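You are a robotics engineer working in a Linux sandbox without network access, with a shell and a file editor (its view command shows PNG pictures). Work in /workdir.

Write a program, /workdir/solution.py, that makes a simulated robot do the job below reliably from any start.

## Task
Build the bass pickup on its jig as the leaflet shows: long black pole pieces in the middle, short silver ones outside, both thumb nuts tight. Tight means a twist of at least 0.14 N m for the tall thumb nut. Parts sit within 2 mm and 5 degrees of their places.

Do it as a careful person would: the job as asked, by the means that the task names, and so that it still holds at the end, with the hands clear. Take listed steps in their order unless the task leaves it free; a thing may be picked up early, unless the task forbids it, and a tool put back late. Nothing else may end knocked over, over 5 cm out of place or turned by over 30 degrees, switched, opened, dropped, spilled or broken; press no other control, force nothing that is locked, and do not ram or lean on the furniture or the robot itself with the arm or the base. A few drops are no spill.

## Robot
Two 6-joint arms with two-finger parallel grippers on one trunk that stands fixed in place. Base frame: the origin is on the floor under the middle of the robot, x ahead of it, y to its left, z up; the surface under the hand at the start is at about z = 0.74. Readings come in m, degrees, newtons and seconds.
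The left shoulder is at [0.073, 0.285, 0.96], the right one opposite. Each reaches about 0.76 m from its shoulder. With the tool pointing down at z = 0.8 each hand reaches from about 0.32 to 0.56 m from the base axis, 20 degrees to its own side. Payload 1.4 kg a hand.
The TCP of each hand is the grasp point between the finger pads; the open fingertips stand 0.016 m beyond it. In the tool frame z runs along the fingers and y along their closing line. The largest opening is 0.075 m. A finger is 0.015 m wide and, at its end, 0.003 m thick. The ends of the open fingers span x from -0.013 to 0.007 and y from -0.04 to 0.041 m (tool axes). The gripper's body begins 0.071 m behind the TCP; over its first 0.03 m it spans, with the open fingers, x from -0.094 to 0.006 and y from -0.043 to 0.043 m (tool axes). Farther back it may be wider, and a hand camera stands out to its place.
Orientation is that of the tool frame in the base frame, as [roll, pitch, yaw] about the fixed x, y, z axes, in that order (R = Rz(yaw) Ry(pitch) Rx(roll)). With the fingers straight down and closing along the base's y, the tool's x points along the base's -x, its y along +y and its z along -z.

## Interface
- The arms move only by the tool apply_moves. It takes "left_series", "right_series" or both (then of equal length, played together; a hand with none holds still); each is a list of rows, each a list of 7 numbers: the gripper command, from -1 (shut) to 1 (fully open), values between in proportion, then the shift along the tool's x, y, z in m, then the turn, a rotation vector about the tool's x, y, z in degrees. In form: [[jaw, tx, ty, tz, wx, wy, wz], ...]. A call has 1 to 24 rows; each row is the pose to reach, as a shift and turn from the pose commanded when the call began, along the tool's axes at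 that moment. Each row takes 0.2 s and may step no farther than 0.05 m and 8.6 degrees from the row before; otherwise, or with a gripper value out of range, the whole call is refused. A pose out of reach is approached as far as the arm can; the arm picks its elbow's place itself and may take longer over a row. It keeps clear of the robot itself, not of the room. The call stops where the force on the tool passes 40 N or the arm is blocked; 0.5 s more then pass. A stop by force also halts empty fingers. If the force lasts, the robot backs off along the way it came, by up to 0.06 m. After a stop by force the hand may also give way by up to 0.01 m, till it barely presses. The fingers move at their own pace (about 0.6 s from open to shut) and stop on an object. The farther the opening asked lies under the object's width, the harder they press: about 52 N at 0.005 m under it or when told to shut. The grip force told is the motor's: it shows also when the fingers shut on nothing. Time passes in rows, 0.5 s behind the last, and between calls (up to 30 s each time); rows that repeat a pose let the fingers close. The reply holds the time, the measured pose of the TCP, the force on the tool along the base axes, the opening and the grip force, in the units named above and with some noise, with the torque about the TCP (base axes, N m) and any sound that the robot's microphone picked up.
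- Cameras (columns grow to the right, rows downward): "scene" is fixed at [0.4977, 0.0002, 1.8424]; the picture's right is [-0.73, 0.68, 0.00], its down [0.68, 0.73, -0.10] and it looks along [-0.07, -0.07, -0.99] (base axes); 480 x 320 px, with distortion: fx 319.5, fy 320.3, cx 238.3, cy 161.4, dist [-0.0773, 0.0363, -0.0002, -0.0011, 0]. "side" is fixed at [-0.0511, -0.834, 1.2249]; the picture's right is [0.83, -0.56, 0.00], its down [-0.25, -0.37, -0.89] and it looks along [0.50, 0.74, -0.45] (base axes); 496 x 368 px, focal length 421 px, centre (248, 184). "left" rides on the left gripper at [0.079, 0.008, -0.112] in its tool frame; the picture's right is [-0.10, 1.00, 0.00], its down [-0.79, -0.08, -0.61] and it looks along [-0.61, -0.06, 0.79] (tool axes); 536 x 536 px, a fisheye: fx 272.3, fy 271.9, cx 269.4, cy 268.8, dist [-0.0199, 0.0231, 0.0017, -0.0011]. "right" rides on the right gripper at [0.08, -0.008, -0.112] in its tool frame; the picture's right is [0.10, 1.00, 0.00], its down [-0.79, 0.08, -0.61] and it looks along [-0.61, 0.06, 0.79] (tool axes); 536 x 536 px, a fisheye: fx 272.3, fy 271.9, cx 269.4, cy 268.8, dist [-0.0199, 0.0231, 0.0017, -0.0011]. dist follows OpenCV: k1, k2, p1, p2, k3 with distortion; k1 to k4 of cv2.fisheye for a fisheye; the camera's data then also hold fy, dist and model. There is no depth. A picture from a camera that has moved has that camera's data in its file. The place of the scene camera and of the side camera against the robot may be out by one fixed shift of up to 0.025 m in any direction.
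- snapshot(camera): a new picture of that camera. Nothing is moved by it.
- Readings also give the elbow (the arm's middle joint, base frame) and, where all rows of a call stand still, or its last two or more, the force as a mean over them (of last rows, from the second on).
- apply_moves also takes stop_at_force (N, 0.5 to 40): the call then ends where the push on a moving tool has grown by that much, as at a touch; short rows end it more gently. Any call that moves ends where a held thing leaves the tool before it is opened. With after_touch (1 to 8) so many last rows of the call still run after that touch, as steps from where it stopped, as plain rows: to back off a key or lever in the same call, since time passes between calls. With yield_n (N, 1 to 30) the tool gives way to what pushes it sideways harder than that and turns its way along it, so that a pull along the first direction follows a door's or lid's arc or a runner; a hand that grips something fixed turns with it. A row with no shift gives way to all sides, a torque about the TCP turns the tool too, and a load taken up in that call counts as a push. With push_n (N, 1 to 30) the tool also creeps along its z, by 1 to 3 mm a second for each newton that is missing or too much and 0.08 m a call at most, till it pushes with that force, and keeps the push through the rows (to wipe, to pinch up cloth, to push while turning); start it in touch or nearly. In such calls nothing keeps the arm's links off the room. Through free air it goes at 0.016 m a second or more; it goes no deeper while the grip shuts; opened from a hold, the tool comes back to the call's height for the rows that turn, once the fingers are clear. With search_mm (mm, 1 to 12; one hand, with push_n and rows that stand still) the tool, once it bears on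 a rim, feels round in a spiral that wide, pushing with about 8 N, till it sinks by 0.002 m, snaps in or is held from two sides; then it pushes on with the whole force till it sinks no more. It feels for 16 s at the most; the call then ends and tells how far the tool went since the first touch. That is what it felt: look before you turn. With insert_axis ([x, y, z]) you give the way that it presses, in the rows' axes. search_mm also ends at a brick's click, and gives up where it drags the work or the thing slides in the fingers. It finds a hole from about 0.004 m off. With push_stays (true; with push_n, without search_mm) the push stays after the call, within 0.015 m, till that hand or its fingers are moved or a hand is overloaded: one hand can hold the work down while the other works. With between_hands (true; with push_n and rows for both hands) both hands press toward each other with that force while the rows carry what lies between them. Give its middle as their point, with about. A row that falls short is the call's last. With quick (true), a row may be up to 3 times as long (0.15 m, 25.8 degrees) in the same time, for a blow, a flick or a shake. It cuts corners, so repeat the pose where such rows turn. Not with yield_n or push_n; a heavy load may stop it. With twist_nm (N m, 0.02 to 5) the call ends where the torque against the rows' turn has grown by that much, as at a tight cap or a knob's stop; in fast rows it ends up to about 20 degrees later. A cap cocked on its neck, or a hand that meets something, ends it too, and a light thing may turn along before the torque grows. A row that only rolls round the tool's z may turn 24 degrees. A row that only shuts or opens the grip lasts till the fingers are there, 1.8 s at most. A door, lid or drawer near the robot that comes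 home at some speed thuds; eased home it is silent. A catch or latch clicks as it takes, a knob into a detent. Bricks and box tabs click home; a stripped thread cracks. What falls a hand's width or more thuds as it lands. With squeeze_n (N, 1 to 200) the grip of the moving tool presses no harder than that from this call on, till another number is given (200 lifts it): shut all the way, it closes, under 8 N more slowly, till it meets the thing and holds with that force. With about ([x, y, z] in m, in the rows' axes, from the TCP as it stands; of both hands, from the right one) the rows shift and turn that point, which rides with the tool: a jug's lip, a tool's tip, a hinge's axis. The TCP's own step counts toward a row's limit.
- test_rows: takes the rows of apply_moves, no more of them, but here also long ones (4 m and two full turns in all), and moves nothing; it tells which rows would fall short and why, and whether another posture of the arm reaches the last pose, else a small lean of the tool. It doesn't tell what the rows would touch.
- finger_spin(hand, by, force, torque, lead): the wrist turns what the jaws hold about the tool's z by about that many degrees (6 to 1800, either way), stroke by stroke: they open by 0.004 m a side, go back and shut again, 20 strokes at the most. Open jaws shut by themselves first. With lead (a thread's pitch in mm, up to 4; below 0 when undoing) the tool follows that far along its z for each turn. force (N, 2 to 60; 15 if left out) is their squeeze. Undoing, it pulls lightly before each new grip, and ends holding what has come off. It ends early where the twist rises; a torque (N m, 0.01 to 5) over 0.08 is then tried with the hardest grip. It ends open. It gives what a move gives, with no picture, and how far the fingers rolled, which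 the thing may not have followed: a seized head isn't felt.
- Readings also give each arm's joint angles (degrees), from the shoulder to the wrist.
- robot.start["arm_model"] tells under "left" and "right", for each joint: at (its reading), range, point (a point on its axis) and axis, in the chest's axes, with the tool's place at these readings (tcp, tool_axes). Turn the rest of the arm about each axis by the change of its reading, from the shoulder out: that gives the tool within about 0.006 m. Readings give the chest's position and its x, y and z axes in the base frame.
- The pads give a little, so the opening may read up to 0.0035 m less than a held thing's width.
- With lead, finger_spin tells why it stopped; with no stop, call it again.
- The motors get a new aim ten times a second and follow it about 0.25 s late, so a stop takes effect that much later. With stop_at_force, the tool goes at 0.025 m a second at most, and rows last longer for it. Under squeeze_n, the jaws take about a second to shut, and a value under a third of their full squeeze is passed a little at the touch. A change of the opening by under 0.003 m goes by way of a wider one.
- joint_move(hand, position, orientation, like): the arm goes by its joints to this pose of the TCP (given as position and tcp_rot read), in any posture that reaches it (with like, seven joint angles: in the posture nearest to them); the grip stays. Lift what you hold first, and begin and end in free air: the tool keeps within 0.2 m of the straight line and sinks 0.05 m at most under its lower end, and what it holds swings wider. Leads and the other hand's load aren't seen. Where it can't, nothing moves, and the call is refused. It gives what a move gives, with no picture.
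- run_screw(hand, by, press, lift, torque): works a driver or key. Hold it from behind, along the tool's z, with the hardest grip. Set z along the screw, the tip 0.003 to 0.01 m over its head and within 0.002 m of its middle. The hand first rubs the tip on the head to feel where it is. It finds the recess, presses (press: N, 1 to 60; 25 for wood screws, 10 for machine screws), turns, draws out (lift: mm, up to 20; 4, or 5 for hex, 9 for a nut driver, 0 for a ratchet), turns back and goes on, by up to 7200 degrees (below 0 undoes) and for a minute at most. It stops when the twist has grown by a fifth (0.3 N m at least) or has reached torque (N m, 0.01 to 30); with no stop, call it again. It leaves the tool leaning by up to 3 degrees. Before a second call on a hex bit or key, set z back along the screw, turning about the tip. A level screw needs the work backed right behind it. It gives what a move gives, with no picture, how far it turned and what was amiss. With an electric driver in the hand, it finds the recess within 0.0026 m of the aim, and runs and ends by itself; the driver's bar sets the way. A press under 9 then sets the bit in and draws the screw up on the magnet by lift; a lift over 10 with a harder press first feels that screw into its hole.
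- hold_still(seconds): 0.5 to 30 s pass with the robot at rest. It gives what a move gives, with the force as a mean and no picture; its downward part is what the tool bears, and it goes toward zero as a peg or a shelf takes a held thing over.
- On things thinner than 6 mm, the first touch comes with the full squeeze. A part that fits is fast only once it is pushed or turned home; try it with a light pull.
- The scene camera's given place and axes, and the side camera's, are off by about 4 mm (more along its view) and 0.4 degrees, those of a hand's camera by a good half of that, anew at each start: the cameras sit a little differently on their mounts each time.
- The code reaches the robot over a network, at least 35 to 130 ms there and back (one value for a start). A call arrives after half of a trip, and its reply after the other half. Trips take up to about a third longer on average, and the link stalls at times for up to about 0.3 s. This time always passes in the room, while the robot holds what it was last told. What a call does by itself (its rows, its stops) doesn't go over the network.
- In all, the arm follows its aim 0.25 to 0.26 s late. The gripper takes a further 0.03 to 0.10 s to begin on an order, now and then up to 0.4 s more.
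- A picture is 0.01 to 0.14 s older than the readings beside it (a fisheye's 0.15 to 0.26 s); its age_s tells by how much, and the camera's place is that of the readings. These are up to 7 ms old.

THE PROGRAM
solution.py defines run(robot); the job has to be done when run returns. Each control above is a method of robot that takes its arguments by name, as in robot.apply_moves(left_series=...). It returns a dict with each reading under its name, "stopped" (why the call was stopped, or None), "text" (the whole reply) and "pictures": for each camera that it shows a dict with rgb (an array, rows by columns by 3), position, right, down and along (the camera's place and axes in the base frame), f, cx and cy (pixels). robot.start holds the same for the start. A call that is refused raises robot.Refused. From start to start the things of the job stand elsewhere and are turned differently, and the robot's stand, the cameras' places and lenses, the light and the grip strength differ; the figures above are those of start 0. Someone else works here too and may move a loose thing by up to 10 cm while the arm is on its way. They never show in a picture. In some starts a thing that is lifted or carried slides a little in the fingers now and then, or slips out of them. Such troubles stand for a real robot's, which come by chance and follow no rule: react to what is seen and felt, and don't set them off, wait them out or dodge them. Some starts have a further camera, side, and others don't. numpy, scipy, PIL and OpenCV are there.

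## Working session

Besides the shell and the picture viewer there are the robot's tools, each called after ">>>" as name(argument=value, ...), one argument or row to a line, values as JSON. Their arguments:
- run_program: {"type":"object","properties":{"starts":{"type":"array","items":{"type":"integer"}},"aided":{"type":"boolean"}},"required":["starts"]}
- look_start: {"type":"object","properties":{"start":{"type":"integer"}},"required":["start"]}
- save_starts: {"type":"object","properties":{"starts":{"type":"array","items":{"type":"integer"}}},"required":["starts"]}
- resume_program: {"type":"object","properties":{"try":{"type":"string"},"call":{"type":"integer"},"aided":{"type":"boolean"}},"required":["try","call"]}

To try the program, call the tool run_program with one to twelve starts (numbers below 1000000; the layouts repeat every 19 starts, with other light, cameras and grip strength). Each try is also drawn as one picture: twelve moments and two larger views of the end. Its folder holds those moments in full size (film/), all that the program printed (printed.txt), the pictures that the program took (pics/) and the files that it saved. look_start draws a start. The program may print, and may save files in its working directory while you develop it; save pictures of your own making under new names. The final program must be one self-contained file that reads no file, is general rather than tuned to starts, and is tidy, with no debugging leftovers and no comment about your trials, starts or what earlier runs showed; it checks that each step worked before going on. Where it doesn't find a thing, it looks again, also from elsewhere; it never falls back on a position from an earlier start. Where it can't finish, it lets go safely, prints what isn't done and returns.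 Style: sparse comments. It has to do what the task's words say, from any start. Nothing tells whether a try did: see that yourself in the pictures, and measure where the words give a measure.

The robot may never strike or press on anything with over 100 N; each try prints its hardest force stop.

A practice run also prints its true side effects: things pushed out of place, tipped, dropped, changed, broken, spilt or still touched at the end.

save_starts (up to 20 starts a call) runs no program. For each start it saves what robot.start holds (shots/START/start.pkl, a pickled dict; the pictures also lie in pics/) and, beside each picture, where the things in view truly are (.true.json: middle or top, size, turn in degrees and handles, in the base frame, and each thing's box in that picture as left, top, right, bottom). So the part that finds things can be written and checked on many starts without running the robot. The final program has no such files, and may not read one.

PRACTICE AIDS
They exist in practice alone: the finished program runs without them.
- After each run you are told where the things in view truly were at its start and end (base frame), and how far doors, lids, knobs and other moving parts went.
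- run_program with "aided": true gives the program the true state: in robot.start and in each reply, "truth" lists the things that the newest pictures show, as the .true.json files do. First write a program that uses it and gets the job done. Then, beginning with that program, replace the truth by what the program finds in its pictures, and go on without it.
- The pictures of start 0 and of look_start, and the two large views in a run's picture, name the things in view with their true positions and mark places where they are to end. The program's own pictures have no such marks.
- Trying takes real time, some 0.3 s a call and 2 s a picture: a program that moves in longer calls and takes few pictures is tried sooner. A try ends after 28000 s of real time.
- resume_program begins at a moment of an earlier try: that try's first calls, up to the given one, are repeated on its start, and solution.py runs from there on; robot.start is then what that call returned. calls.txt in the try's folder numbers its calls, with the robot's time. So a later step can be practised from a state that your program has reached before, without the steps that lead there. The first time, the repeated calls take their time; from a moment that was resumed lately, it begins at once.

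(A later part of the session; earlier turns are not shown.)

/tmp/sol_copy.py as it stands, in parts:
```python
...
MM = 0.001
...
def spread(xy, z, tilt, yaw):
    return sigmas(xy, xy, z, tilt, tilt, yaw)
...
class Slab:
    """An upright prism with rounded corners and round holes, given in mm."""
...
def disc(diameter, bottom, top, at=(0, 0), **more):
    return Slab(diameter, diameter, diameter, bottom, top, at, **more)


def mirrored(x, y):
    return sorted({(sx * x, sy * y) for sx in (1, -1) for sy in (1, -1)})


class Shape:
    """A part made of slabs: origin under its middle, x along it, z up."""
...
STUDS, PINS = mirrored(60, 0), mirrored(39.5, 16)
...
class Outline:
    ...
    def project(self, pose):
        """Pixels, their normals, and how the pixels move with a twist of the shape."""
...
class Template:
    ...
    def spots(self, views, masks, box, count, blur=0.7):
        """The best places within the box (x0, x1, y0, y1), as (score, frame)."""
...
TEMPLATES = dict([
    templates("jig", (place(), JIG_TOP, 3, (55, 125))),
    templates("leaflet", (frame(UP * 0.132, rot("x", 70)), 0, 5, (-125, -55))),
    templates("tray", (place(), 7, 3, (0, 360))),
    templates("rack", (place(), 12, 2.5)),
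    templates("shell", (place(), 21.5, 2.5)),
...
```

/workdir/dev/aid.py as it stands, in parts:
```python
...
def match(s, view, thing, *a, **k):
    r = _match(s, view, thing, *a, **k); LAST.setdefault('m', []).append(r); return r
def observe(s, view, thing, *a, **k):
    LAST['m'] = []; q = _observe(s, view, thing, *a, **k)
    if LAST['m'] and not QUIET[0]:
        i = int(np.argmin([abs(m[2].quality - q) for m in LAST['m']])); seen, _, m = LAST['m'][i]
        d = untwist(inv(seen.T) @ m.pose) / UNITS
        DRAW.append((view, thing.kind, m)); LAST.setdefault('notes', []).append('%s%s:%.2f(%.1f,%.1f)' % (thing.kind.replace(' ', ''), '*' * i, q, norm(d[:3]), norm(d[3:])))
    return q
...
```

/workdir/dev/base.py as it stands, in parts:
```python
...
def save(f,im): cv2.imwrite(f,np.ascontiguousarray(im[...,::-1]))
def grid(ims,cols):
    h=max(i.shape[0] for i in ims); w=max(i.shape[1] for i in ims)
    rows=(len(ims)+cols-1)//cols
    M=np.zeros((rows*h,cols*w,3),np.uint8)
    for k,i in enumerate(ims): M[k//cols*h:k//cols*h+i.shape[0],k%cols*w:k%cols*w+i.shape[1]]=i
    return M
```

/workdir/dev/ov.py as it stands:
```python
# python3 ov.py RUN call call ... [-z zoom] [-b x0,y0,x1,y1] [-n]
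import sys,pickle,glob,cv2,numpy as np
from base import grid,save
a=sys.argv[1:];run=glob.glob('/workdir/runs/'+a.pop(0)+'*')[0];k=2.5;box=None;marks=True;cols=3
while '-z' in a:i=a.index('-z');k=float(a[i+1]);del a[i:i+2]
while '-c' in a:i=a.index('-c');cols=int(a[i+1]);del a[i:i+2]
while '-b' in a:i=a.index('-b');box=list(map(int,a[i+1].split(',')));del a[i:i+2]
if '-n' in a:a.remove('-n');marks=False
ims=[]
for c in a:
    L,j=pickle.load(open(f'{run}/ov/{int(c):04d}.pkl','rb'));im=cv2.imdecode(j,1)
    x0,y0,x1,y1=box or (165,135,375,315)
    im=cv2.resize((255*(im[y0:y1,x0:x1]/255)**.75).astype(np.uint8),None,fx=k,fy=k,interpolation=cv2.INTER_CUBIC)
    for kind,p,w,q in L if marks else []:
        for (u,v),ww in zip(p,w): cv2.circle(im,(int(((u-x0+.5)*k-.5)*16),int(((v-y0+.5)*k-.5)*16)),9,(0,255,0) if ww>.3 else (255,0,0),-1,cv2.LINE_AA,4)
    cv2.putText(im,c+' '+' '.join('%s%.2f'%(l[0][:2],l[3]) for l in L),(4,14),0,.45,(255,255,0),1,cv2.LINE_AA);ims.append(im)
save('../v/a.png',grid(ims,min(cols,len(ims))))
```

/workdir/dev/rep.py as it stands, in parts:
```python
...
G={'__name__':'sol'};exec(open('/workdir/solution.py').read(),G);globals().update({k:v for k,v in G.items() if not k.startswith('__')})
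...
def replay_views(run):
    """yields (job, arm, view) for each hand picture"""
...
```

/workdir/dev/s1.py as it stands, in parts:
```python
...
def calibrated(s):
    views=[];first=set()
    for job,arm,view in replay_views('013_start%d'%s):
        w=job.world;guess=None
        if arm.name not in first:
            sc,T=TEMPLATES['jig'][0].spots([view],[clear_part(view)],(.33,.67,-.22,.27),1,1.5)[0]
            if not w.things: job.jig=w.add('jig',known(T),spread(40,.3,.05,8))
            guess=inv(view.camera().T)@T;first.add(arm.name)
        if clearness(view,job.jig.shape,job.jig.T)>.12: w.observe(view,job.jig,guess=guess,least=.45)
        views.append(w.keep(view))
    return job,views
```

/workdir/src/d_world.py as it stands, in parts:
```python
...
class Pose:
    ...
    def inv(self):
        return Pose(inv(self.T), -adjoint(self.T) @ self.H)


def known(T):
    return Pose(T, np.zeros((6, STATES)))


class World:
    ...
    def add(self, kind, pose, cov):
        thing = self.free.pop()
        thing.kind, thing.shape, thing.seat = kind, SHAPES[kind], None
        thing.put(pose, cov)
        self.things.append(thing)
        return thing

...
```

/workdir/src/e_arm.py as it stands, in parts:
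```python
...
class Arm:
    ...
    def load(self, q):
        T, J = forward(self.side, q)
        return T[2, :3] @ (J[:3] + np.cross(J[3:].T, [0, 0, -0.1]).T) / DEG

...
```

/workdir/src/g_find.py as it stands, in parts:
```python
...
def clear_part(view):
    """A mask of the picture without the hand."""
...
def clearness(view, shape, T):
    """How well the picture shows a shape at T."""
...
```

```bash
cd /workdir/runs; grep -v "see " 014_start13/dbg.txt | cut -c1-175 | grep -v surveyed | head -120; grep -v "see " 014_start15/dbg.txt | cut -c1-175 | tail -5;  grep "see " 014_start15/dbg.txt | tail -6
```

```text
  31   found leaflet(763,48,129.3,-86,70.4) 0.47 0.042331155 0.20503941
  31   found tray(579,276,-0.1,90,0.2) 0.65 -0.6750627 0.47167885
  31   found rack(450,-166,0.0,118,0.1) 0.59 -0.5244009 0.2199339
  31   found shell(459,-322,-0.1,158,0.2) 0.77 -0.09351494 0.09689392
  31   found plate(409,235,0.0,85,0.1) 0.69 -0.077329196 0.8009995
  31   found coil(384,477,0.1,133,0.1) 0.65 -0.8671229 0.07259321
  31   found coil(654,388,0.1,156,0.1) 0.64 -1.1784354 0.12814605
  31   found long pole(472,-171,5.0,118,0.3) 0.58 -0.79182553 0.012381077
  31   found short pole(441,-187,5.1,118,0.3) 0.58 0.217411 0.0045301616
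  31   found short pole(457,-145,4.9,118,0.6) 0.51 0.38318053 -0.13356858
  31   found long pole(428,-161,5.0,118,0.4) 0.68 -1.2230668 0.009506464
  31   found short pole(486,-198,4.8,118,0.6) 0.54 0.332466 -0.09849003
  31   found long pole(456,-214,4.8,118,0.9) 0.62 -1.2113427 0.048021793
  31   found long pole(444,-118,5.1,118,0.5) 0.64 -0.73477936 -0.0013071299
  31   found short pole(414,-134,4.9,118,0.7) 0.57 0.27270958 0.0060304105
  31   found spacer(516,309,13.8,90,0.1) 0.76 0.2368846 0.313092
  31   found spacer(516,243,13.9,90,0.4) 0.71 0.22841065 0.35444665
  31   found nut(551,-131,-0.2,0,0.1) 0.74 -0.41598222 0.92910194
  31   found nut(363,-228,-0.1,-0,0.1) 0.64 -0.043743443 0.7606932
  31   found bar(616,-19,-0.8,171,1.2) 0.67 -0.30446947 -0.02675888
  31 checkpoint
  31 way plate(409,235,-0.1,85,0.1) <left w59 p15 y180 o73 c0.00> <left w59 p15 y180 o64 c0.44>
  50 width 57.5
  54 hover 0 [-0.24 -0.14  0.   -0.22 -0.03 -0.29] [ 0.06  0.41  0.57 -0.26  0.07 -0.07]
  56 hover 1 [ 0.83 -0.49  0.   -0.07 -0.04  0.06] [-0.04  0.66  0.63 -0.3   0.1  -0.08]
  58 hover 2 [ 0.79  2.23  0.    0.41 -0.16  0.03] [ 0.07  0.18  0.89 -0.08  0.13 -0.09]
  60 hover 3 [-1.61 -1.46  0.   -0.2   0.18 -0.1 ] [ 0.08  0.45  0.28 -0.    0.08 -0.05]
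  62 TAP plate land [-0.3  -0.8  -0.2   0.18 -0.1 ] read 1.4 seen [-0.72 -1.56  1.31 -0.44  0.23 -0.16] F [-0.7, -0.4, 3.2]
  63   ! apply_moves stopped in row 2 (left hand): it sank and bears again, or is held from two sides; the commanded pose is now the measured one ['the left tool went since th
  64 WIG plate b True read -13.6 seen [  0.68   0.5  -13.37  -0.58   0.48  -0.23] slip [-0.04  0.01 -0.01  0.   -0.03 -0.01] t 17.3
  67 hover 0 [ 1.81  0.09  0.    0.13 -0.95 -0.07] [0. 0. 0. 0. 0. 0.]
  69 hover 1 [ 0.79  0.8   0.    0.22 -0.43  0.  ] [-0.09  0.07 -0.32  0.6   0.14  0.06]
  71 hover 2 [-2.    0.65  0.   -0.11  0.23 -0.06] [ 0.17 -0.15  0.17 -0.01  0.02  0.1 ]
  73 hover 3 [ 1.76  0.97  0.    0.36 -0.03  0.3 ] [ 0.04 -0.01  0.25  0.25 -0.04  0.16]
  75 TAP plate land [ 2.3   1.44  0.36 -0.03  0.3 ] read -5.9 seen [ 0.73  0.22 -6.    0.38  0.08  0.18] F [-0.5, 1.3, -0.1]
  78 hover 0 [ 0.26  1.88  0.    0.34 -0.19  0.23] [ 0.26 -0.08  0.15  0.27  0.14  0.38]
  80 hover 1 [ 0.65 -2.62  0.   -0.46  0.11  0.11] [-0.02  0.17  0.2  -0.18  0.1   0.22]
  82 hover 2 [-1.01  0.81  0.    0.06 -0.03 -0.32] [ 0.07  0.09  0.09  0.03  0.09 -0.01]
  84 hover 3 [-0.69 -1.5   0.   -0.31  0.13  0.  ] [ 0.04  0.25  0.   -0.34  0.08  0.2 ]
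  86 TAP plate land [-1.47 -0.91 -0.31  0.13  0.  ] read -3.8 seen [-0.08  0.73 -3.87  0.24 -0.23  0.02] F [-0.8, 0.4, 0.1]
  89 hover 0 [-0.3   0.44  0.    0.03 -0.11 -0.05] [ 0.1   0.09 -0.03  0.15  0.07  0.03]
  91 hover 1 [-0.83 -0.25  0.   -0.28  0.11 -0.07] [ 0.15 -0.16  0.52 -0.44  0.06  0.14]
  93 hover 2 [ 1.6   0.04  0.    0.14 -0.11  0.31] [ 0.06 -0.25  0.46 -0.26  0.18  0.32]
  95 hover 3 [-0.47  0.32  0.    0.12  0.12 -0.09] [-0.05 -0.14  0.37 -0.06 -0.02  0.08]
  97 TAP plate land [-0.71  0.58  0.12  0.12 -0.09] read -5.9 seen [ 0.1   0.84 -6.19  0.38 -0.11 -0.08] F [-1.4, 1.1, 0.1]
 100 hover 0 [ 0.59 -1.12  0.   -0.12  0.04  0.05] [-0.08  0.19 -0.07  0.12  0.07  0.16]
 102 hover 1 [ 0.21  0.14  0.    0.09 -0.04 -0.02] [-0.16  0.2  -0.34  0.29 -0.02  0.02]
 104 TAP plate land [ 0.87  0.6   0.09 -0.04 -0.02] read -4.6 seen [ 0.55  0.52 -4.98  0.15 -0.08 -0.02] F [-1.4, 0.9, 0.0]
 107 hover 0 [-0.16  0.92  0.    0.05  0.06  0.03] [ 0.06 -0.33  0.48 -0.23 -0.    0.13]
 109 hover 1 [ 0.43 -0.58  0.   -0.08  0.07  0.16] [-0.01 -0.07  0.55 -0.36 -0.03  0.07]
 111 TAP plate land [ 0.43 -0.58 -0.08  0.07  0.16] read -4.2 seen [ 0.66  0.45 -4.29  0.23 -0.14  0.12] F [-1.0, 0.1, -0.2]
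 113 down [ 0.12 -0.03  1.42 -0.08  0.02  0.11]
 116 seated plate 0.56 [-0.    0.15  0.13  0.    0.08  0.04]
 116 way spacer(516,309,13.8,90,0.1) <left w48 p5 y270 o62 c0.00> <left w48 p5 y90 o53 c0.20>
 128 width 46.9
 132 hover 0 [-0.42 -2.09  0.   -0.95  0.12  0.14] [ 0.1  -0.35 -0.33  0.17 -0.21  0.24]
 134 hover 1 [ 1.39  0.71  0.   -0.34 -0.28 -0.27] [ 0.1  -0.22 -0.23 -0.03 -0.08 -0.09]
 136 hover 2 [ 0.96  0.66  0.   -0.26  0.01 -0.08] [-0.08 -0.1  -0.75  0.29 -0.07 -0.15]
 138 hover 3 [-1.39 -0.23  0.   -0.14  0.04  0.19] [ 0.04 -0.31  0.13  0.04 -0.07  0.17]
 140 TAP spacer land [-1.41 -0.28 -0.14  0.04  0.19] read -6.8 seen [ -0.62  -4.4  -11.17  -2.95   0.05   0.2 ] F [-2.0, 0.2, 0.3]
 143 hover 0 [ 0.05 -0.4   0.   -0.36  0.04  0.04] [-0.04 -0.38 -0.06  0.03 -0.1   0.08]
 145 hover 1 [ 0.22 -0.7   0.   -0.16 -0.08 -0.03] [-0.07 -0.45  0.14 -0.12 -0.22  0.06]
 147 hover 2 [-0.02 -0.05  0.   -0.06  0.09 -0.03] [-0.1  -0.25 -0.2   0.13 -0.21  0.04]
 149 TAP spacer land [-0.2  -0.02 -0.06  0.09 -0.03] read -10.9 seen [ -4.36   2.3  -11.05   0.57   1.36  -0.01] F [-2.6, 1.7, 1.1]
 152 hover 0 [ 0.28 -0.38  0.   -0.21 -0.19 -0.08] [-0.05 -0.67  0.77 -0.53 -0.08 -0.03]
 154 hover 1 [ 0.66 -0.87  0.   -0.15 -0.03  0.13] [ 0.05 -0.36  0.12 -0.24 -0.13  0.13]
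 156 hover 2 [-0.5   1.17  0.    0.05  0.3   0.15] [-0.14 -0.23 -0.33  0.25 -0.2   0.02]
 158 hover 3 [ 1.21 -0.06  0.   -0.1  -0.01  0.1 ] [-0.09  0.12 -1.31  0.65 -0.22  0.13]
 160 TAP spacer land [ 1.21 -0.06 -0.1  -0.01  0.1 ] read -11.6 seen [ -2.8    2.29 -11.93   0.59   1.17   0.1 ] F [-1.0, 1.1, 0.0]
 162 down [ 1.91  0.27 -0.57 -0.14 -0.35  0.07]
 165 seated spacer 0.12 [ 0.  0. -0. -0.  0. -0.]
 165 way spacer(516,243,13.9,90,0.4) <left w8 p20 y180 o22 c0.00> <left w8 p20 y180 o13 c0.16>
 182 width 6.8
 186 hover 0 [-1.5   0.59 -0.    0.29  0.12  0.11] [ 0.08 -0.14 -0.36 -0.03 -0.03  0.24]
 188 hover 1 [ 1.14  0.34 -0.    0.07 -0.04 -0.13] [ 0.11 -0.27  0.05 -0.16 -0.09  0.2 ]
 190 hover 2 [ 0.27 -1.91 -0.   -0.2  -0.16  0.08] [-0.06 -0.34 -0.02  0.11 -0.07  0.1 ]
 192 hover 3 [-0.54  1.4  -0.    0.11  0.24 -0.32] [-0.05 -0.13  0.03 -0.18 -0.11 -0.13]
 194 TAP spacer land [-1.61  0.87  0.11  0.24 -0.32] read -6.1 seen [ 0.08 -0.02 -6.03 -0.14 -0.33 -0.27] F [-1.1, 0.7, 1.0]
 197 hover 0 [-0.28  1.25 -0.    0.29  0.17 -0.01] [ 0.04 -0.57  0.34 -0.38 -0.05  0.1 ]
 199 hover 1 [-0.1  -1.16 -0.   -0.23 -0.34  0.02] [-0.05 -0.14 -0.55  0.5  -0.11 -0.07]
 201 hover 2 [-1.53 -0.04 -0.    0.15  0.4   0.12] [-0.1  -0.19 -0.11 -0.16  0.02  0.06]
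 203 hover 3 [ 1.24  0.93 -0.   -0.01 -0.17 -0.04] [ 0.05 -0.16 -0.24  0.12 -0.12  0.18]
 205 TAP spacer land [ 0.59  0.16 -0.01 -0.17 -0.04] read -4.2 seen [ 0.17  0.02 -4.12 -0.11 -0.25  0.04] F [-1.3, 1.1, 1.0]
 208 hover 0 [ 0.25 -0.83 -0.   -0.   -0.15  0.17] [-0.01 -0.27 -0.03  0.2  -0.01  0.17]
 210 hover 1 [-1.07  1.52 -0.    0.16  0.25 -0.04] [ 0.09 -0.18 -0.23  0.    0.03  0.1 ]
 212 hover 2 [ 0.5  -0.3  -0.   -0.   -0.01 -0.02] [ 0.11 -0.4   0.09 -0.1  -0.03  0.15]
 214 TAP spacer land [ 0.5  -0.3  -0.   -0.01 -0.02] read -4.5 seen [ 0.02 -0.01 -4.38 -0.05 -0.11 -0.05] F [-1.0, 1.6, 1.0]
 216 down [-3.24  0.11  1.73  0.26 -4.17 -0.02]
 219 seated spacer 0.74 [ 0.19  0.11 -0.01 -0.    0.01  0.06]
 219 NO WAY bar
 219 cpu 69.58 real 605.92
  31 surveyed [jig(451,19,0.4,90,0.0), leaflet(752,40,130.8,-88,69.8), tray(563,229,-0.3,110,0.2), rack(329,-90,0.2,68,0.2), shell(586,-99,0.3,34,0.2), plate(569,419,-0.2,55,0
  31 checkpoint
  31 way plate(569,419,-0.2,55,0.1) <left w59 p15 y0 o73 c0.00> <left w59 p15 y180 o64 c0.44>
  45 width 0.2
  45 cpu 39.63 real 150.86
  36    see left plate:0.63(2.1,0.1)
  38    see left plate:0.61(1.6,0.2)
  41    see left plate:0.58(0.8,0.1)
  45    see left plate:0.58(1.5,0.2)
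  45    see left plate:0.12(1.1,0.6)
```

```bash
cd /workdir/runs; grep -v -E "see |found" 014_start20/dbg.txt | cut -c1-330 | grep -v surveyed | head -40;  grep -v -E "see |found" 014_start39/dbg.txt | cut -c1-220 | grep -v surveyed | head -50
```

```text
  31 checkpoint
  31 way nut(532,-317,-0.0,-0,0.0) <right w20 p0 y90 o34 c0.00> <right w20 p0 y30 o25 c0.00>
  48 width 18.1
  52 hover 0 [-1.94  0.2   0.   -0.09  0.02  0.04] [-0.03  0.01  0.61 -0.22  0.   -0.09]
  54 hover 1 [ 1.18  0.58  0.   -0.06 -0.08  0.06] [ 0.05  0.26  0.13 -0.01 -0.08 -0.09]
  56 hover 2 [-0.09  0.19  0.   -0.11 -0.03  0.1 ] [ 0.08  0.25  0.17  0.03 -0.03 -0.14]
  58 TAP nut land [-0.09  0.19 -0.11 -0.03  0.1 ] read -2.3 seen [ 0.02 -0.04 -2.26 -0.2   0.02  0.04] F [-0.3, 0.2, 0.0]
  59   ! finger_spin None ['fingers rolled: 360.0', 'strokes: 4']
  60 SPIN 0.64 [-0.17  0.68 11.95  0.25  0.3   0.  ] M [-0.03, -0.02, -0.01] F [-0.6, 1.0, -0.3] w 74.9 [[0.45, -0.09, 0.784]] t 169.3
  61   ! finger_spin None ['fingers rolled: 182.0', 'strokes: 4']
  62 SPIN 0.6 [-0.11  0.02 10.06  0.99  0.75  0.  ] M [-0.01, -0.02, -0.02] F [0.8, -0.3, 0.9] w 74.9 [[0.45, -0.09, 0.784]] t 249.2
  63   ! finger_spin None ['fingers rolled: 360.0', 'strokes: 3']
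  64 SPIN 0.59 [-0.1   0.47 10.05  0.13  0.03 -0.  ] M [-0.03, 0.01, -0.01] F [1.3, 1.6, 0.1] w 74.4 [[0.45, -0.09, 0.783]] t 315.5
  65   ! finger_spin None ['fingers rolled: 370.0', 'strokes: 5']
  66 SPIN 0.68 [-0.13  0.15  8.94  0.52  0.05 -0.  ] M [0.01, 0.0, 0.0] F [0.3, 0.6, 0.5] w 73.1 [[0.45, -0.09, 0.782]] t 384.9
  67   ! finger_spin None ['fingers rolled: 360.0', 'strokes: 5']
  68 SPIN 0.7 [0.05 0.45 8.42 0.53 0.09 0.  ] M [-0.02, 0.0, 0.01] F [0.9, -0.2, -0.6] w 74.9 [[0.45, -0.09, 0.781]] t 460.2
  69   ! finger_spin None ['fingers rolled: 372.0', 'strokes: 5']
  70 SPIN 0.63 [-0.22  0.05  6.37  1.    0.76  0.  ] M [-0.03, -0.02, -0.02] F [1.0, 0.8, 0.2] w 74.4 [[0.45, -0.09, 0.78]] t 528.3
  71   ! finger_spin the twist at the wrist rose to the torque asked for ['fingers rolled: 167.0', 'strokes: 4', 'stopped: the twist at the wrist rose to the torque asked for']
  72 SPIN 0.58 [ 0.06 -0.27  6.37 -0.82  0.2   0.  ] M [0.01, 0.02, -0.02] F [-1.2, 0.8, 0.3] w 74.6 [[0.45, -0.09, 0.78]] t 620.8
  73   ! finger_spin the twist at the wrist rose to the torque asked for ['fingers rolled: 52.0', 'strokes: 2', 'stopped: the twist at the wrist rose to the torque asked for']
  74 SPIN 0.63 [ 0.3  -0.14  5.49  0.52  1.1  -0.  ] M [0.02, -0.01, -0.03] F [-0.6, 0.6, 0.3] w 29.7 [[0.45, -0.09, 0.78]] t 639.9
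  76 way nut(446,-341,-0.1,-0,0.1) <right w20 p0 y270 o34 c0.00> <right w20 p0 y60 o25 c0.14>
  90 width 18.5
  95 hover 0 [-0.55 -0.41  0.   -0.03 -0.02 -0.15] [ 0.04  0.32 -0.24  0.15 -0.01  0.15]
  97 hover 1 [ 0.14  0.31  0.   -0.02  0.06 -0.13] [ 0.11  0.24  0.06 -0.11  0.04  0.26]
  99 TAP nut land [ 0.14  0.31 -0.02  0.06 -0.13] read -3.5 seen [ 0.04 -0.27 -3.67 -0.08 -0.22  0.01] F [-3.8, -0.9, 0.6]
 100   ! finger_spin the wrist has no room to roll ['fingers rolled: 0.0', 'strokes: 0', 'stopped: the wrist has no room to roll']
 101 SPIN 0.35 [ 0.07  0.33  9.33  5.15  0.21 -0.  ] M [0.02, -0.04, 0.02] F [-0.5, -0.1, 1.8] w 18.5 [[0.45, -0.09, 0.78]] t 685.0
 102   ! finger_spin the wrist has no room to roll ['fingers rolled: 0.0', 'strokes: 0', 'stopped: the wrist has no room to roll']
 103 SPIN 0.39 [ 0.14 -1.08  7.97  3.92  0.51  0.  ] M [0.03, -0.04, 0.0] F [-1.2, -2.1, 0.0] w 18.5 [[0.45, -0.09, 0.78]] t 688.0
 104   ! finger_spin the wrist has no room to roll ['fingers rolled: 0.0', 'strokes: 0', 'stopped: the wrist has no room to roll']
 105 SPIN 0.41 [ 0.1  -1.1   8.2   3.62  0.92  0.01] M [0.13, -0.08, -0.01] F [-2.6, -2.3, 0.2] w 18.5 [[0.45, -0.09, 0.78]] t 690.5
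 106   ! finger_spin the wrist has no room to roll ['fingers rolled: 0.0', 'strokes: 0', 'stopped: the wrist has no room to roll']
 107 SPIN 0.4 [ 0.2  -0.78  9.    3.43  1.16  0.03] M [0.13, -0.08, 0.02] F [-3.3, -2.2, 0.6] w 18.5 [[0.45, -0.09, 0.78]] t 693.0
 108   ! finger_spin the wrist has no room to roll ['fingers rolled: 0.0', 'strokes: 0', 'stopped: the wrist has no room to roll']
 109 SPIN 0.4 [ 0.03 -0.65  8.81  3.85  0.26 -0.01] M [0.18, -0.16, -0.04] F [-3.4, -2.7, 1.1] w 18.6 [[0.45, -0.09, 0.78]] t 695.5
 110   ! finger_spin the wrist has no room to roll ['fingers rolled: 0.0', 'strokes: 0', 'stopped: the wrist has no room to roll']
 111 SPIN 0.41 [ 0.06 -1.15  8.2   3.52  0.29 -0.  ] M [0.15, -0.04, -0.03] F [-0.4, -1.4, 1.4] w 18.6 [[0.45, -0.09, 0.78]] t 698.0
  31 checkpoint
  31 way nut(531,-316,-0.0,0,0.1) <right w20 p12 y0 o34 c0.00> <right w20 p12 y300 o25 c0.00>
  44 width 18.5
  48 hover 0 [-0.32 -0.97  0.   -0.1  -0.02 -0.22] [ 0.    0.15  0.29 -0.17  0.06  0.06]
  50 hover 1 [-0.42  0.9   0.    0.05  0.04  0.31] [-0.01  0.22  0.45 -0.25 -0.04 -0.14]
  52 hover 2 [ 0.72 -0.51  0.    0.07 -0.09 -0.07] [-0.08  0.26  0.4  -0.31 -0.06 -0.02]
  54 hover 3 [-1.09 -0.15  0.    0.04  0.28 -0.  ] [-0.1   0.21  0.38 -0.03 -0.03 -0.05]
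  56 TAP nut land [-1.09 -0.15  0.04  0.28 -0.  ] read -3.5 seen [ 0.04 -0.17 -3.71  0.02  0.32 -0.01] F [-2.0, -1.1, -0.2]
  57 stroke 0 lag [-0.13  0.19 -0.41  0.78  0.01  0.71] dz -0.1 M [-0.03, 0.02, 0.04] off [1.78 0.58 2.25]
  61 STROKE 0.63 [-0.3  -0.61 12.45  0.09 -0.07 -0.  ] M [-0.04, -0.03, 0.01] F [-0.1, -0.1, 0.0] w 34.1 [[0.45, -0.09, 0.785]] t 126.7
  63 stroke 1 lag [-0.31  0.48 -0.14 -0.83  0.14  0.5 ] dz -0.9 M [-0.08, 0.02, 0.03] off [ 3.1   0.58 -3.21]
  68 stroke 2 lag [-0.35  0.32 -0.57 -0.16  0.12  0.69] dz -1.0 M [-0.09, 0.04, 0.09] off [ 3.85  0.66 -0.36]
  72 STROKE 0.67 [-0.1  -0.28 11.58  0.06  0.07  0.  ] M [0.02, -0.04, -0.01] F [-2.1, -0.8, -0.1] w 33.8 [[0.45, -0.09, 0.784]] t 154.3
  74 stroke 3 lag [-0.22  0.53 -0.47 -0.39  0.17  0.7 ] dz -1.1 M [0.0, 0.02, 0.01] off [ 2.64  0.28 -2.11]
  79 stroke 4 lag [-0.18  0.41 -0.73  0.08  0.2   0.63] dz -1.0 M [-0.01, 0.0, -0.01] off [ 2.76  0.37 -0.12]
  84 stroke 5 lag [-0.24  0.33 -0.53 -0.25  0.18  0.63] dz -1.0 M [-0.02, 0.01, 0.06] off [ 3.33  0.2  -0.51]
  88 STROKE 0.63 [-0.1  -0.39 10.92  0.01 -0.08  0.  ] M [0.02, 0.03, 0.0] F [0.7, 0.9, 0.1] w 33.7 [[0.45, -0.09, 0.783]] t 195.2
  90 stroke 6 lag [-0.33  0.58 -0.67 -0.1  -0.12  0.45] dz -0.7 M [-0.03, 0.03, 0.01] off [ 2.85  0.39 -1.62]
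  95 stroke 7 lag [-0.28  0.44 -0.68 -0.05  0.    0.58] dz -1.0 M [-0.02, 0.0, -0.01] off [ 2.94  0.44 -0.58]
 100 stroke 8 lag [-0.19  0.67 -0.93  0.19  0.11  0.64] dz -0.9 M [-0.07, -0.01, 0.06] off [ 2.43  0.22 -1.23]
 104 STROKE 0.66 [-0.2  -0.46 10.21 -0.19  0.01  0.  ] M [0.01, 0.0, -0.03] F [1.8, 0.7, -0.2] w 34.0 [[0.45, -0.09, 0.783]] t 236.3
 106 stroke 9 lag [-0.31  0.51 -0.83  0.11 -0.13  0.65] dz -0.8 M [-0.04, 0.02, -0.01] off [ 2.86  0.22 -0.43]
 111 stroke 10 lag [-0.26  0.41 -0.83  0.21 -0.03  0.58] dz -0.9 M [-0.05, 0.01, -0.01] off [2.8  0.38 0.29]
 116 stroke 11 lag [-0.29  0.37 -0.59 -0.22  0.06  0.65] dz -0.7 M [0.02, -0.03, 0.01] off [ 3.25  0.32 -0.5 ]
 120 STROKE 0.62 [-0.38 -0.47  9.32 -0.38  0.47 -0.  ] M [-0.02, -0.01, -0.02] F [-1.1, 0.0, -0.4] w 33.7 [[0.45, -0.09, 0.782]] t 277.7
 122 stroke 12 lag [-0.25  0.51 -0.76  0.06  0.16  0.61] dz -0.9 M [-0.04, 0.02, 0.02] off [ 2.96  0.62 -0.82]
 127 stroke 13 lag [-0.27  0.34 -0.55 -0.11  0.08  0.54] dz -1.1 M [-0.11, 0.07, 0.06] off [ 2.95  0.7  -0.4 ]
 132 stroke 14 lag [-0.21  0.48 -0.75  0.14  0.09  0.64] dz -1.0 M [-0.03, 0.01, 0.02] off [ 2.36  0.68 -0.47]
 136 STROKE 0.46 [ 0.76  1.59  4.58 -2.9  -0.48  0.  ] M [0.0, 0.05, 0.0] F [1.5, 0.4, -0.2] w 33.9 [[0.45, -0.09, 0.781]] t 318.6
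 138 stroke 15 lag [-0.23  1.02 -0.24 -1.07  0.28  0.79] dz -0.9 M [-0.05, -0.02, 0.0] off [ 2.06  0.39 -6.67]
 143 stroke 16 lag [-0.29  0.58 -0.8  -0.01  0.09  0.86] dz -1.1 M [-0.05, 0.0, 0.05] off [ 3.13  0.26 -1.2 ]
 148 stroke 17 lag [-0.32  0.16 -0.27 -0.46  0.06  0.76] dz -0.9 M [0.05, -0.01, 0.07] off [ 3.49  0.45 -0.24]
 152 STROKE 0.67 [-0.31 -0.24  7.23 -0.79  0.57 -0.  ] M [0.02, 0.03, 0.0] F [-0.2, 0.0, -0.2] w 34.2 [[0.45, -0.09, 0.78]] t 359.4
 154 stroke 18 lag [-0.16  0.18 -0.65  0.5   0.09  1.53] dz -0.3 M [0.02, -0.08, 0.14] off [1.69 0.66 1.47]
 159   ! apply_moves stopped in row 18 (right hand): the held thing left the tool; the commanded pose is now the measured one ['stopped in row 18 (right hand): the held thing left the tool; the commanded pose is now the 
 159 Traceback (most recent call last):
  File "solution.py", line 1580, in run
    try: f(Spy(robot))
         ~^^^^^^^^^^^^
  File "solution.py", line 1709, in run
    else: nuts(job, 'a' if s < 38 else 'b')
          ~~~~^^^^^^^^^^^^^^^^^^^^^^^^^^^^^
  File "solution.py", line 1695, in nuts
    z0 = arm.T[2, 3]; arm.play([*arm.steps(list(rows)), rows[-1], rows[-1]])
                      ~~~~~~~~^^^^^^^^^^^^^^^^^^^^^^^^^^^^^^^^^^^^^^^^^^^^^^
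  File "solution.py", line 884, in play
    raise Stuck(reply["stopped"])
<run_path>.Stuck: stopped in row 18 (right hand): the held thing left the tool; the commanded pose is now the measured one

 159 cpu 49.87 real 431.55
```

```bash
cd /workdir/dev; grep -E "see " ../runs/014_start13/dbg.txt | sed -n '32,56p' | cut -c1-110; python3 ov.py 014_start13 52 116 132 140 149 165 -z 2; grep -n "truly, at the end" -r ../runs/011_start6/*.txt | cut -c1-300
```

```text
 109    see left jig:0.55(1.1,0.1) plate:0.62(0.0,0.0)
 111    see left jig:0.52(0.3,0.1) plate:0.59(0.0,0.0)
 113    see left jig:0.56(0.9,0.1) plate:0.66(0.0,0.0)
 116    see left jig:0.61(1.2,0.2) plate:0.56(0.4,0.1)
 120    see left tray:0.63(1.8,0.1) spacer:0.78(0.1,0.1)
 122    see left tray:0.64(1.4,0.2) spacer:0.77(0.1,0.1)
 124    see left tray:0.61(0.5,0.0) spacer:0.77(0.1,0.2)
 128    see left tray:0.58(2.3,0.3) spacer:0.72(0.1,0.1)
 128    see left spacer*:0.60(0.4,3.3)
 132    see left jig:0.60(0.5,0.2) plate:0.50(0.4,0.1) spacer:0.45(0.4,1.0)
 132    see left jig:0.61(1.4,0.1) plate:0.62(0.3,0.1) spacer:0.56(0.3,0.7)
 134    see left jig:0.61(0.2,0.1) plate:0.62(0.2,0.1) spacer:0.56(0.2,0.4)
 136    see left jig:0.62(0.6,0.0) plate:0.61(0.2,0.1) spacer:0.55(0.2,0.3)
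 138    see left jig:0.59(1.7,0.3) plate:0.50(0.3,0.1) spacer:0.51(0.1,0.2)
 140    see left jig:0.61(0.5,0.0) plate:0.54(0.2,0.1) spacer*:0.59(2.8,2.3)
 143    see left jig:0.63(1.6,0.2) plate:0.61(0.1,0.0) spacer:0.61(0.6,0.2)
 145    see left jig:0.64(0.6,0.1) plate:0.53(0.2,0.1) spacer:0.60(0.4,0.0)
 147    see left jig:0.65(0.6,0.1) plate:0.58(0.2,0.0) spacer:0.63(0.2,0.1)
 149    see left jig:0.60(0.6,0.1) plate:0.58(0.1,0.0) spacer:0.67(0.0,0.1)
 152    see left jig:0.64(0.7,0.1) plate:0.55(0.2,0.0) spacer:0.62(0.2,0.0)
 154    see left jig:0.64(0.2,0.0) plate:0.54(0.2,0.0) spacer:0.60(0.2,0.0)
 156    see left jig:0.60(1.4,0.2) plate:0.58(0.1,0.1) spacer:0.62(0.2,0.0)
 158    see left jig:0.65(0.4,0.0) plate:0.57(0.1,0.0) spacer:0.63(0.1,0.0)
 160    see left jig:0.62(0.6,0.1) plate:0.56(0.2,0.0) spacer:0.67(0.0,0.0)
 162    see left jig:0.59(0.4,0.0) plate:0.53(0.3,0.1) spacer:0.64(0.0,0.0)
```

View /workdir/v/a.png

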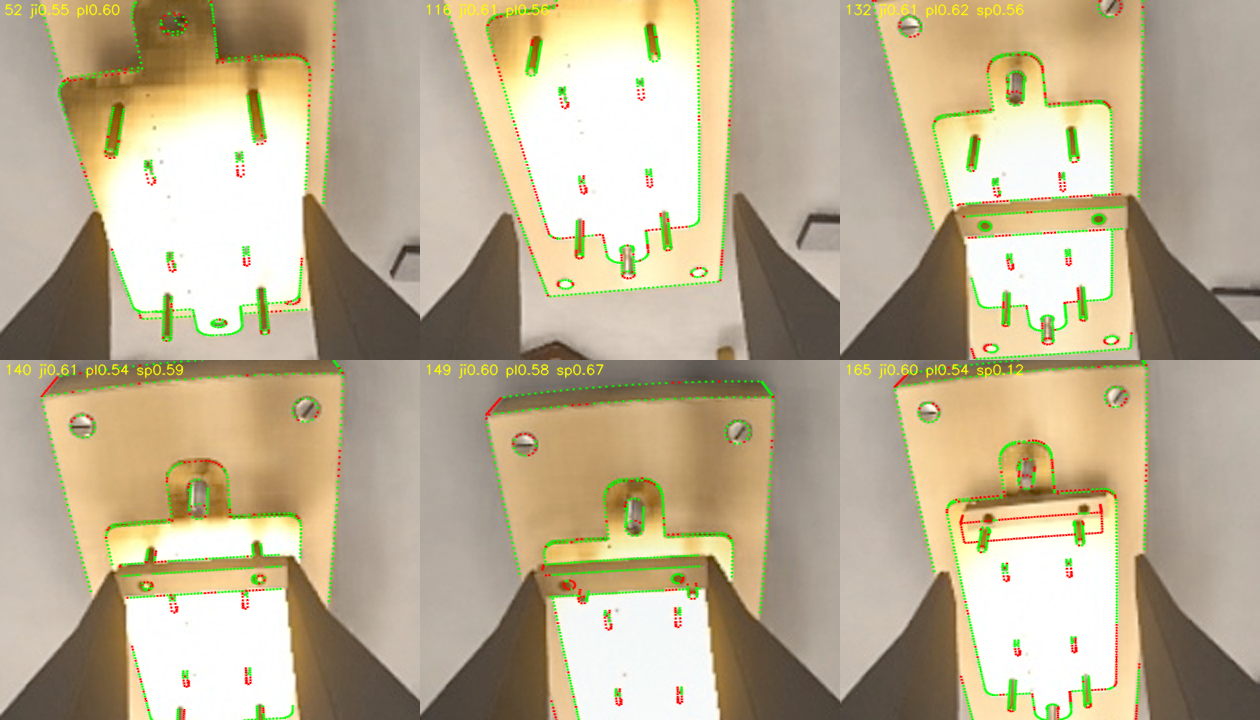

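```bash
cd /workdir/dev; ls ../runs/014_start13 ../runs/014_start13/film ../runs/011_start6/pics | head -40; python3 - <<'E'
import pickle,glob,cv2,numpy as np
from base import grid,save
ims=[]
for run,c,b in [('014_start20',72,None),('014_start13',219,None),('011_start6',472,None)]:
    L,j=pickle.load(open(f'../runs/{run}/ov/{c:04d}.pkl','rb'));im=cv2.imdecode(j,1)
    ims.append(cv2.resize((255*(im[70:330,170:370]/255)**.7).astype(np.uint8),None,fx=2.4,fy=2.4,interpolation=cv2.INTER_CUBIC))
save('../v/a.png',grid(ims,3))
E
```

```text
../runs/011_start6/pics:
000_left.json
000_left.png
000_right.json
000_right.png
000_scene.json
000_scene.png
000_side.json
000_side.png
004_scene.json
004_scene.png
007_right.json
007_right.png
009_right.json
009_right.png
013_left.json
013_left.png
016_left.json
016_left.png
018_left.json
018_left.png
021_left.json
021_left.png
023_left.json
023_left.png
027_left.json
027_left.png
031_left.json
031_left.png
035_left.json
035_left.png
038_left.json
038_left.png
040_left.json
040_left.png
042_left.json
042_left.png
045_left.json
045_left.png
047_left.json
```

View /workdir/v/a.png

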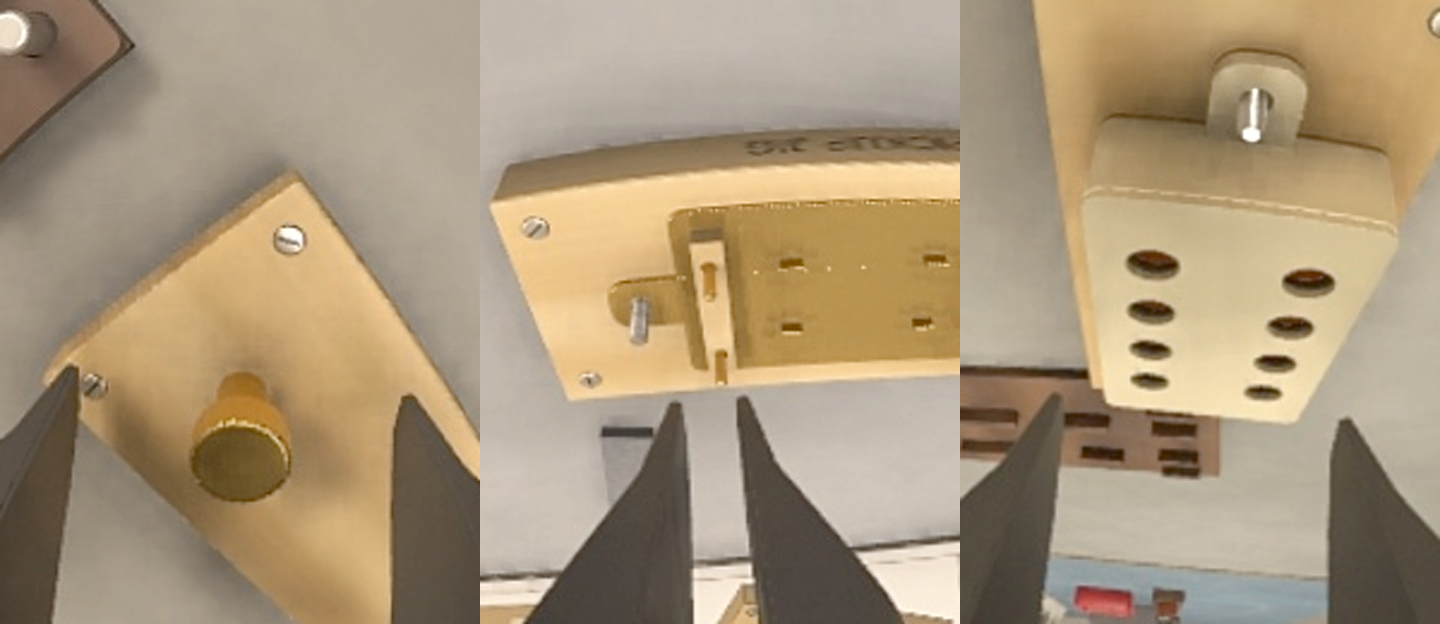

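```bash
cd /workdir/dev; cat > s9.py <<'E'
from rep import *
QUIET[0]=True
def jigshape(b,top=20):
    return Shape([Slab(184.1, 79.8, 0, b, top)] + [disc(4.8, top, top+14.8, p) for p in STUDS]+ [disc(6.8, top, top+1.1, p, rims="t") for p in mirrored(82, 29.8)], 2.0)
for b in map(float,sys.argv[1:]):
    G['SHAPES']['jig']=jigshape(b);out=[];qs=[]
    for s in (0,1,3,9,10):
        first=set()
        for job,arm,view in replay_views('013_start%d'%s):
            w=job.world;guess=None
            if arm.name not in first:
                sc,T=TEMPLATES['jig'][0].spots([view],[clear_part(view)],(.33,.67,-.22,.27),1,1.5)[0]
                if not w.things: job.jig=w.add('jig',known(T),spread(40,.3,.05,8))
                guess=inv(view.camera().T)@T;first.add(arm.name)
            if clearness(view,job.jig.shape,job.jig.T)>.3:
                qs.append(w.observe(view,job.jig,guess=guess,least=.45))
                m=w.match(view,job.jig)[2];o=m.outline;uv,n,J=o.project(m.pose)
                k=(o.p[:,2]<(b+.1)*MM)&(o.weight>.15)
                dz=np.einsum('ni,ni->n',n,J[:,:,2])[k]*MM
                if k.sum()>10 and np.abs(dz).mean()>.25: out.append(((o.miss[k]*dz).sum()/(dz*dz).sum(),o.weight[k].mean()))
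        print(s,job.jig,end=' ')
    print('\n',b,np.mean(qs),np.mean(out,0),np.std(out,0),len(out))
E
(python3 s9.py 0 > /tmp/a.txt & python3 s9.py 1.9 > /tmp/b.txt; wait); cat /tmp/a.txt /tmp/b.txt;  python3 ov.py 014_start15 36 38 41 45 -z 2 -c 4 -b 175,120,365,330; grep -E "^ *(3[2-9]|4[0-9])" ../runs/014_start15/calls.txt | cut -c1-150 | head -20
```

```text
0 jig(499,-79,-0.2,90,0.0) 1 jig(449,-29,-0.1,90,0.0) 3 jig(549,120,-0.1,90,0.0) 9 jig(501,69,-0.2,90,0.0) 10 jig(499,19,-0.2,90,0.0) 
 0.0 0.6772959822274199 [0.91 0.51] [0.4  0.14] 14
0 jig(499,-79,-0.1,90,0.0) 1 jig(449,-29,-0.1,90,0.0) 3 jig(549,120,-0.0,90,0.0) 9 jig(501,68,-0.2,90,0.0) 10 jig(499,19,-0.2,90,0.0) 
 1.9 0.7408300475467932 [-0.09  0.77] [0.21 0.13] 18
32 91.3 s apply_moves
33 94.9 s apply_moves
34 95.0 s snapshot
35 97.1 s apply_moves
36 97.2 s snapshot
37 99.4 s apply_moves
38 99.4 s snapshot
39 100.9 s apply_moves
40 102.3 s apply_moves
41 102.3 s snapshot
42 103.8 s apply_moves
43 104.8 s apply_moves
44 106.5 s apply_moves
45 106.6 s snapshot
```

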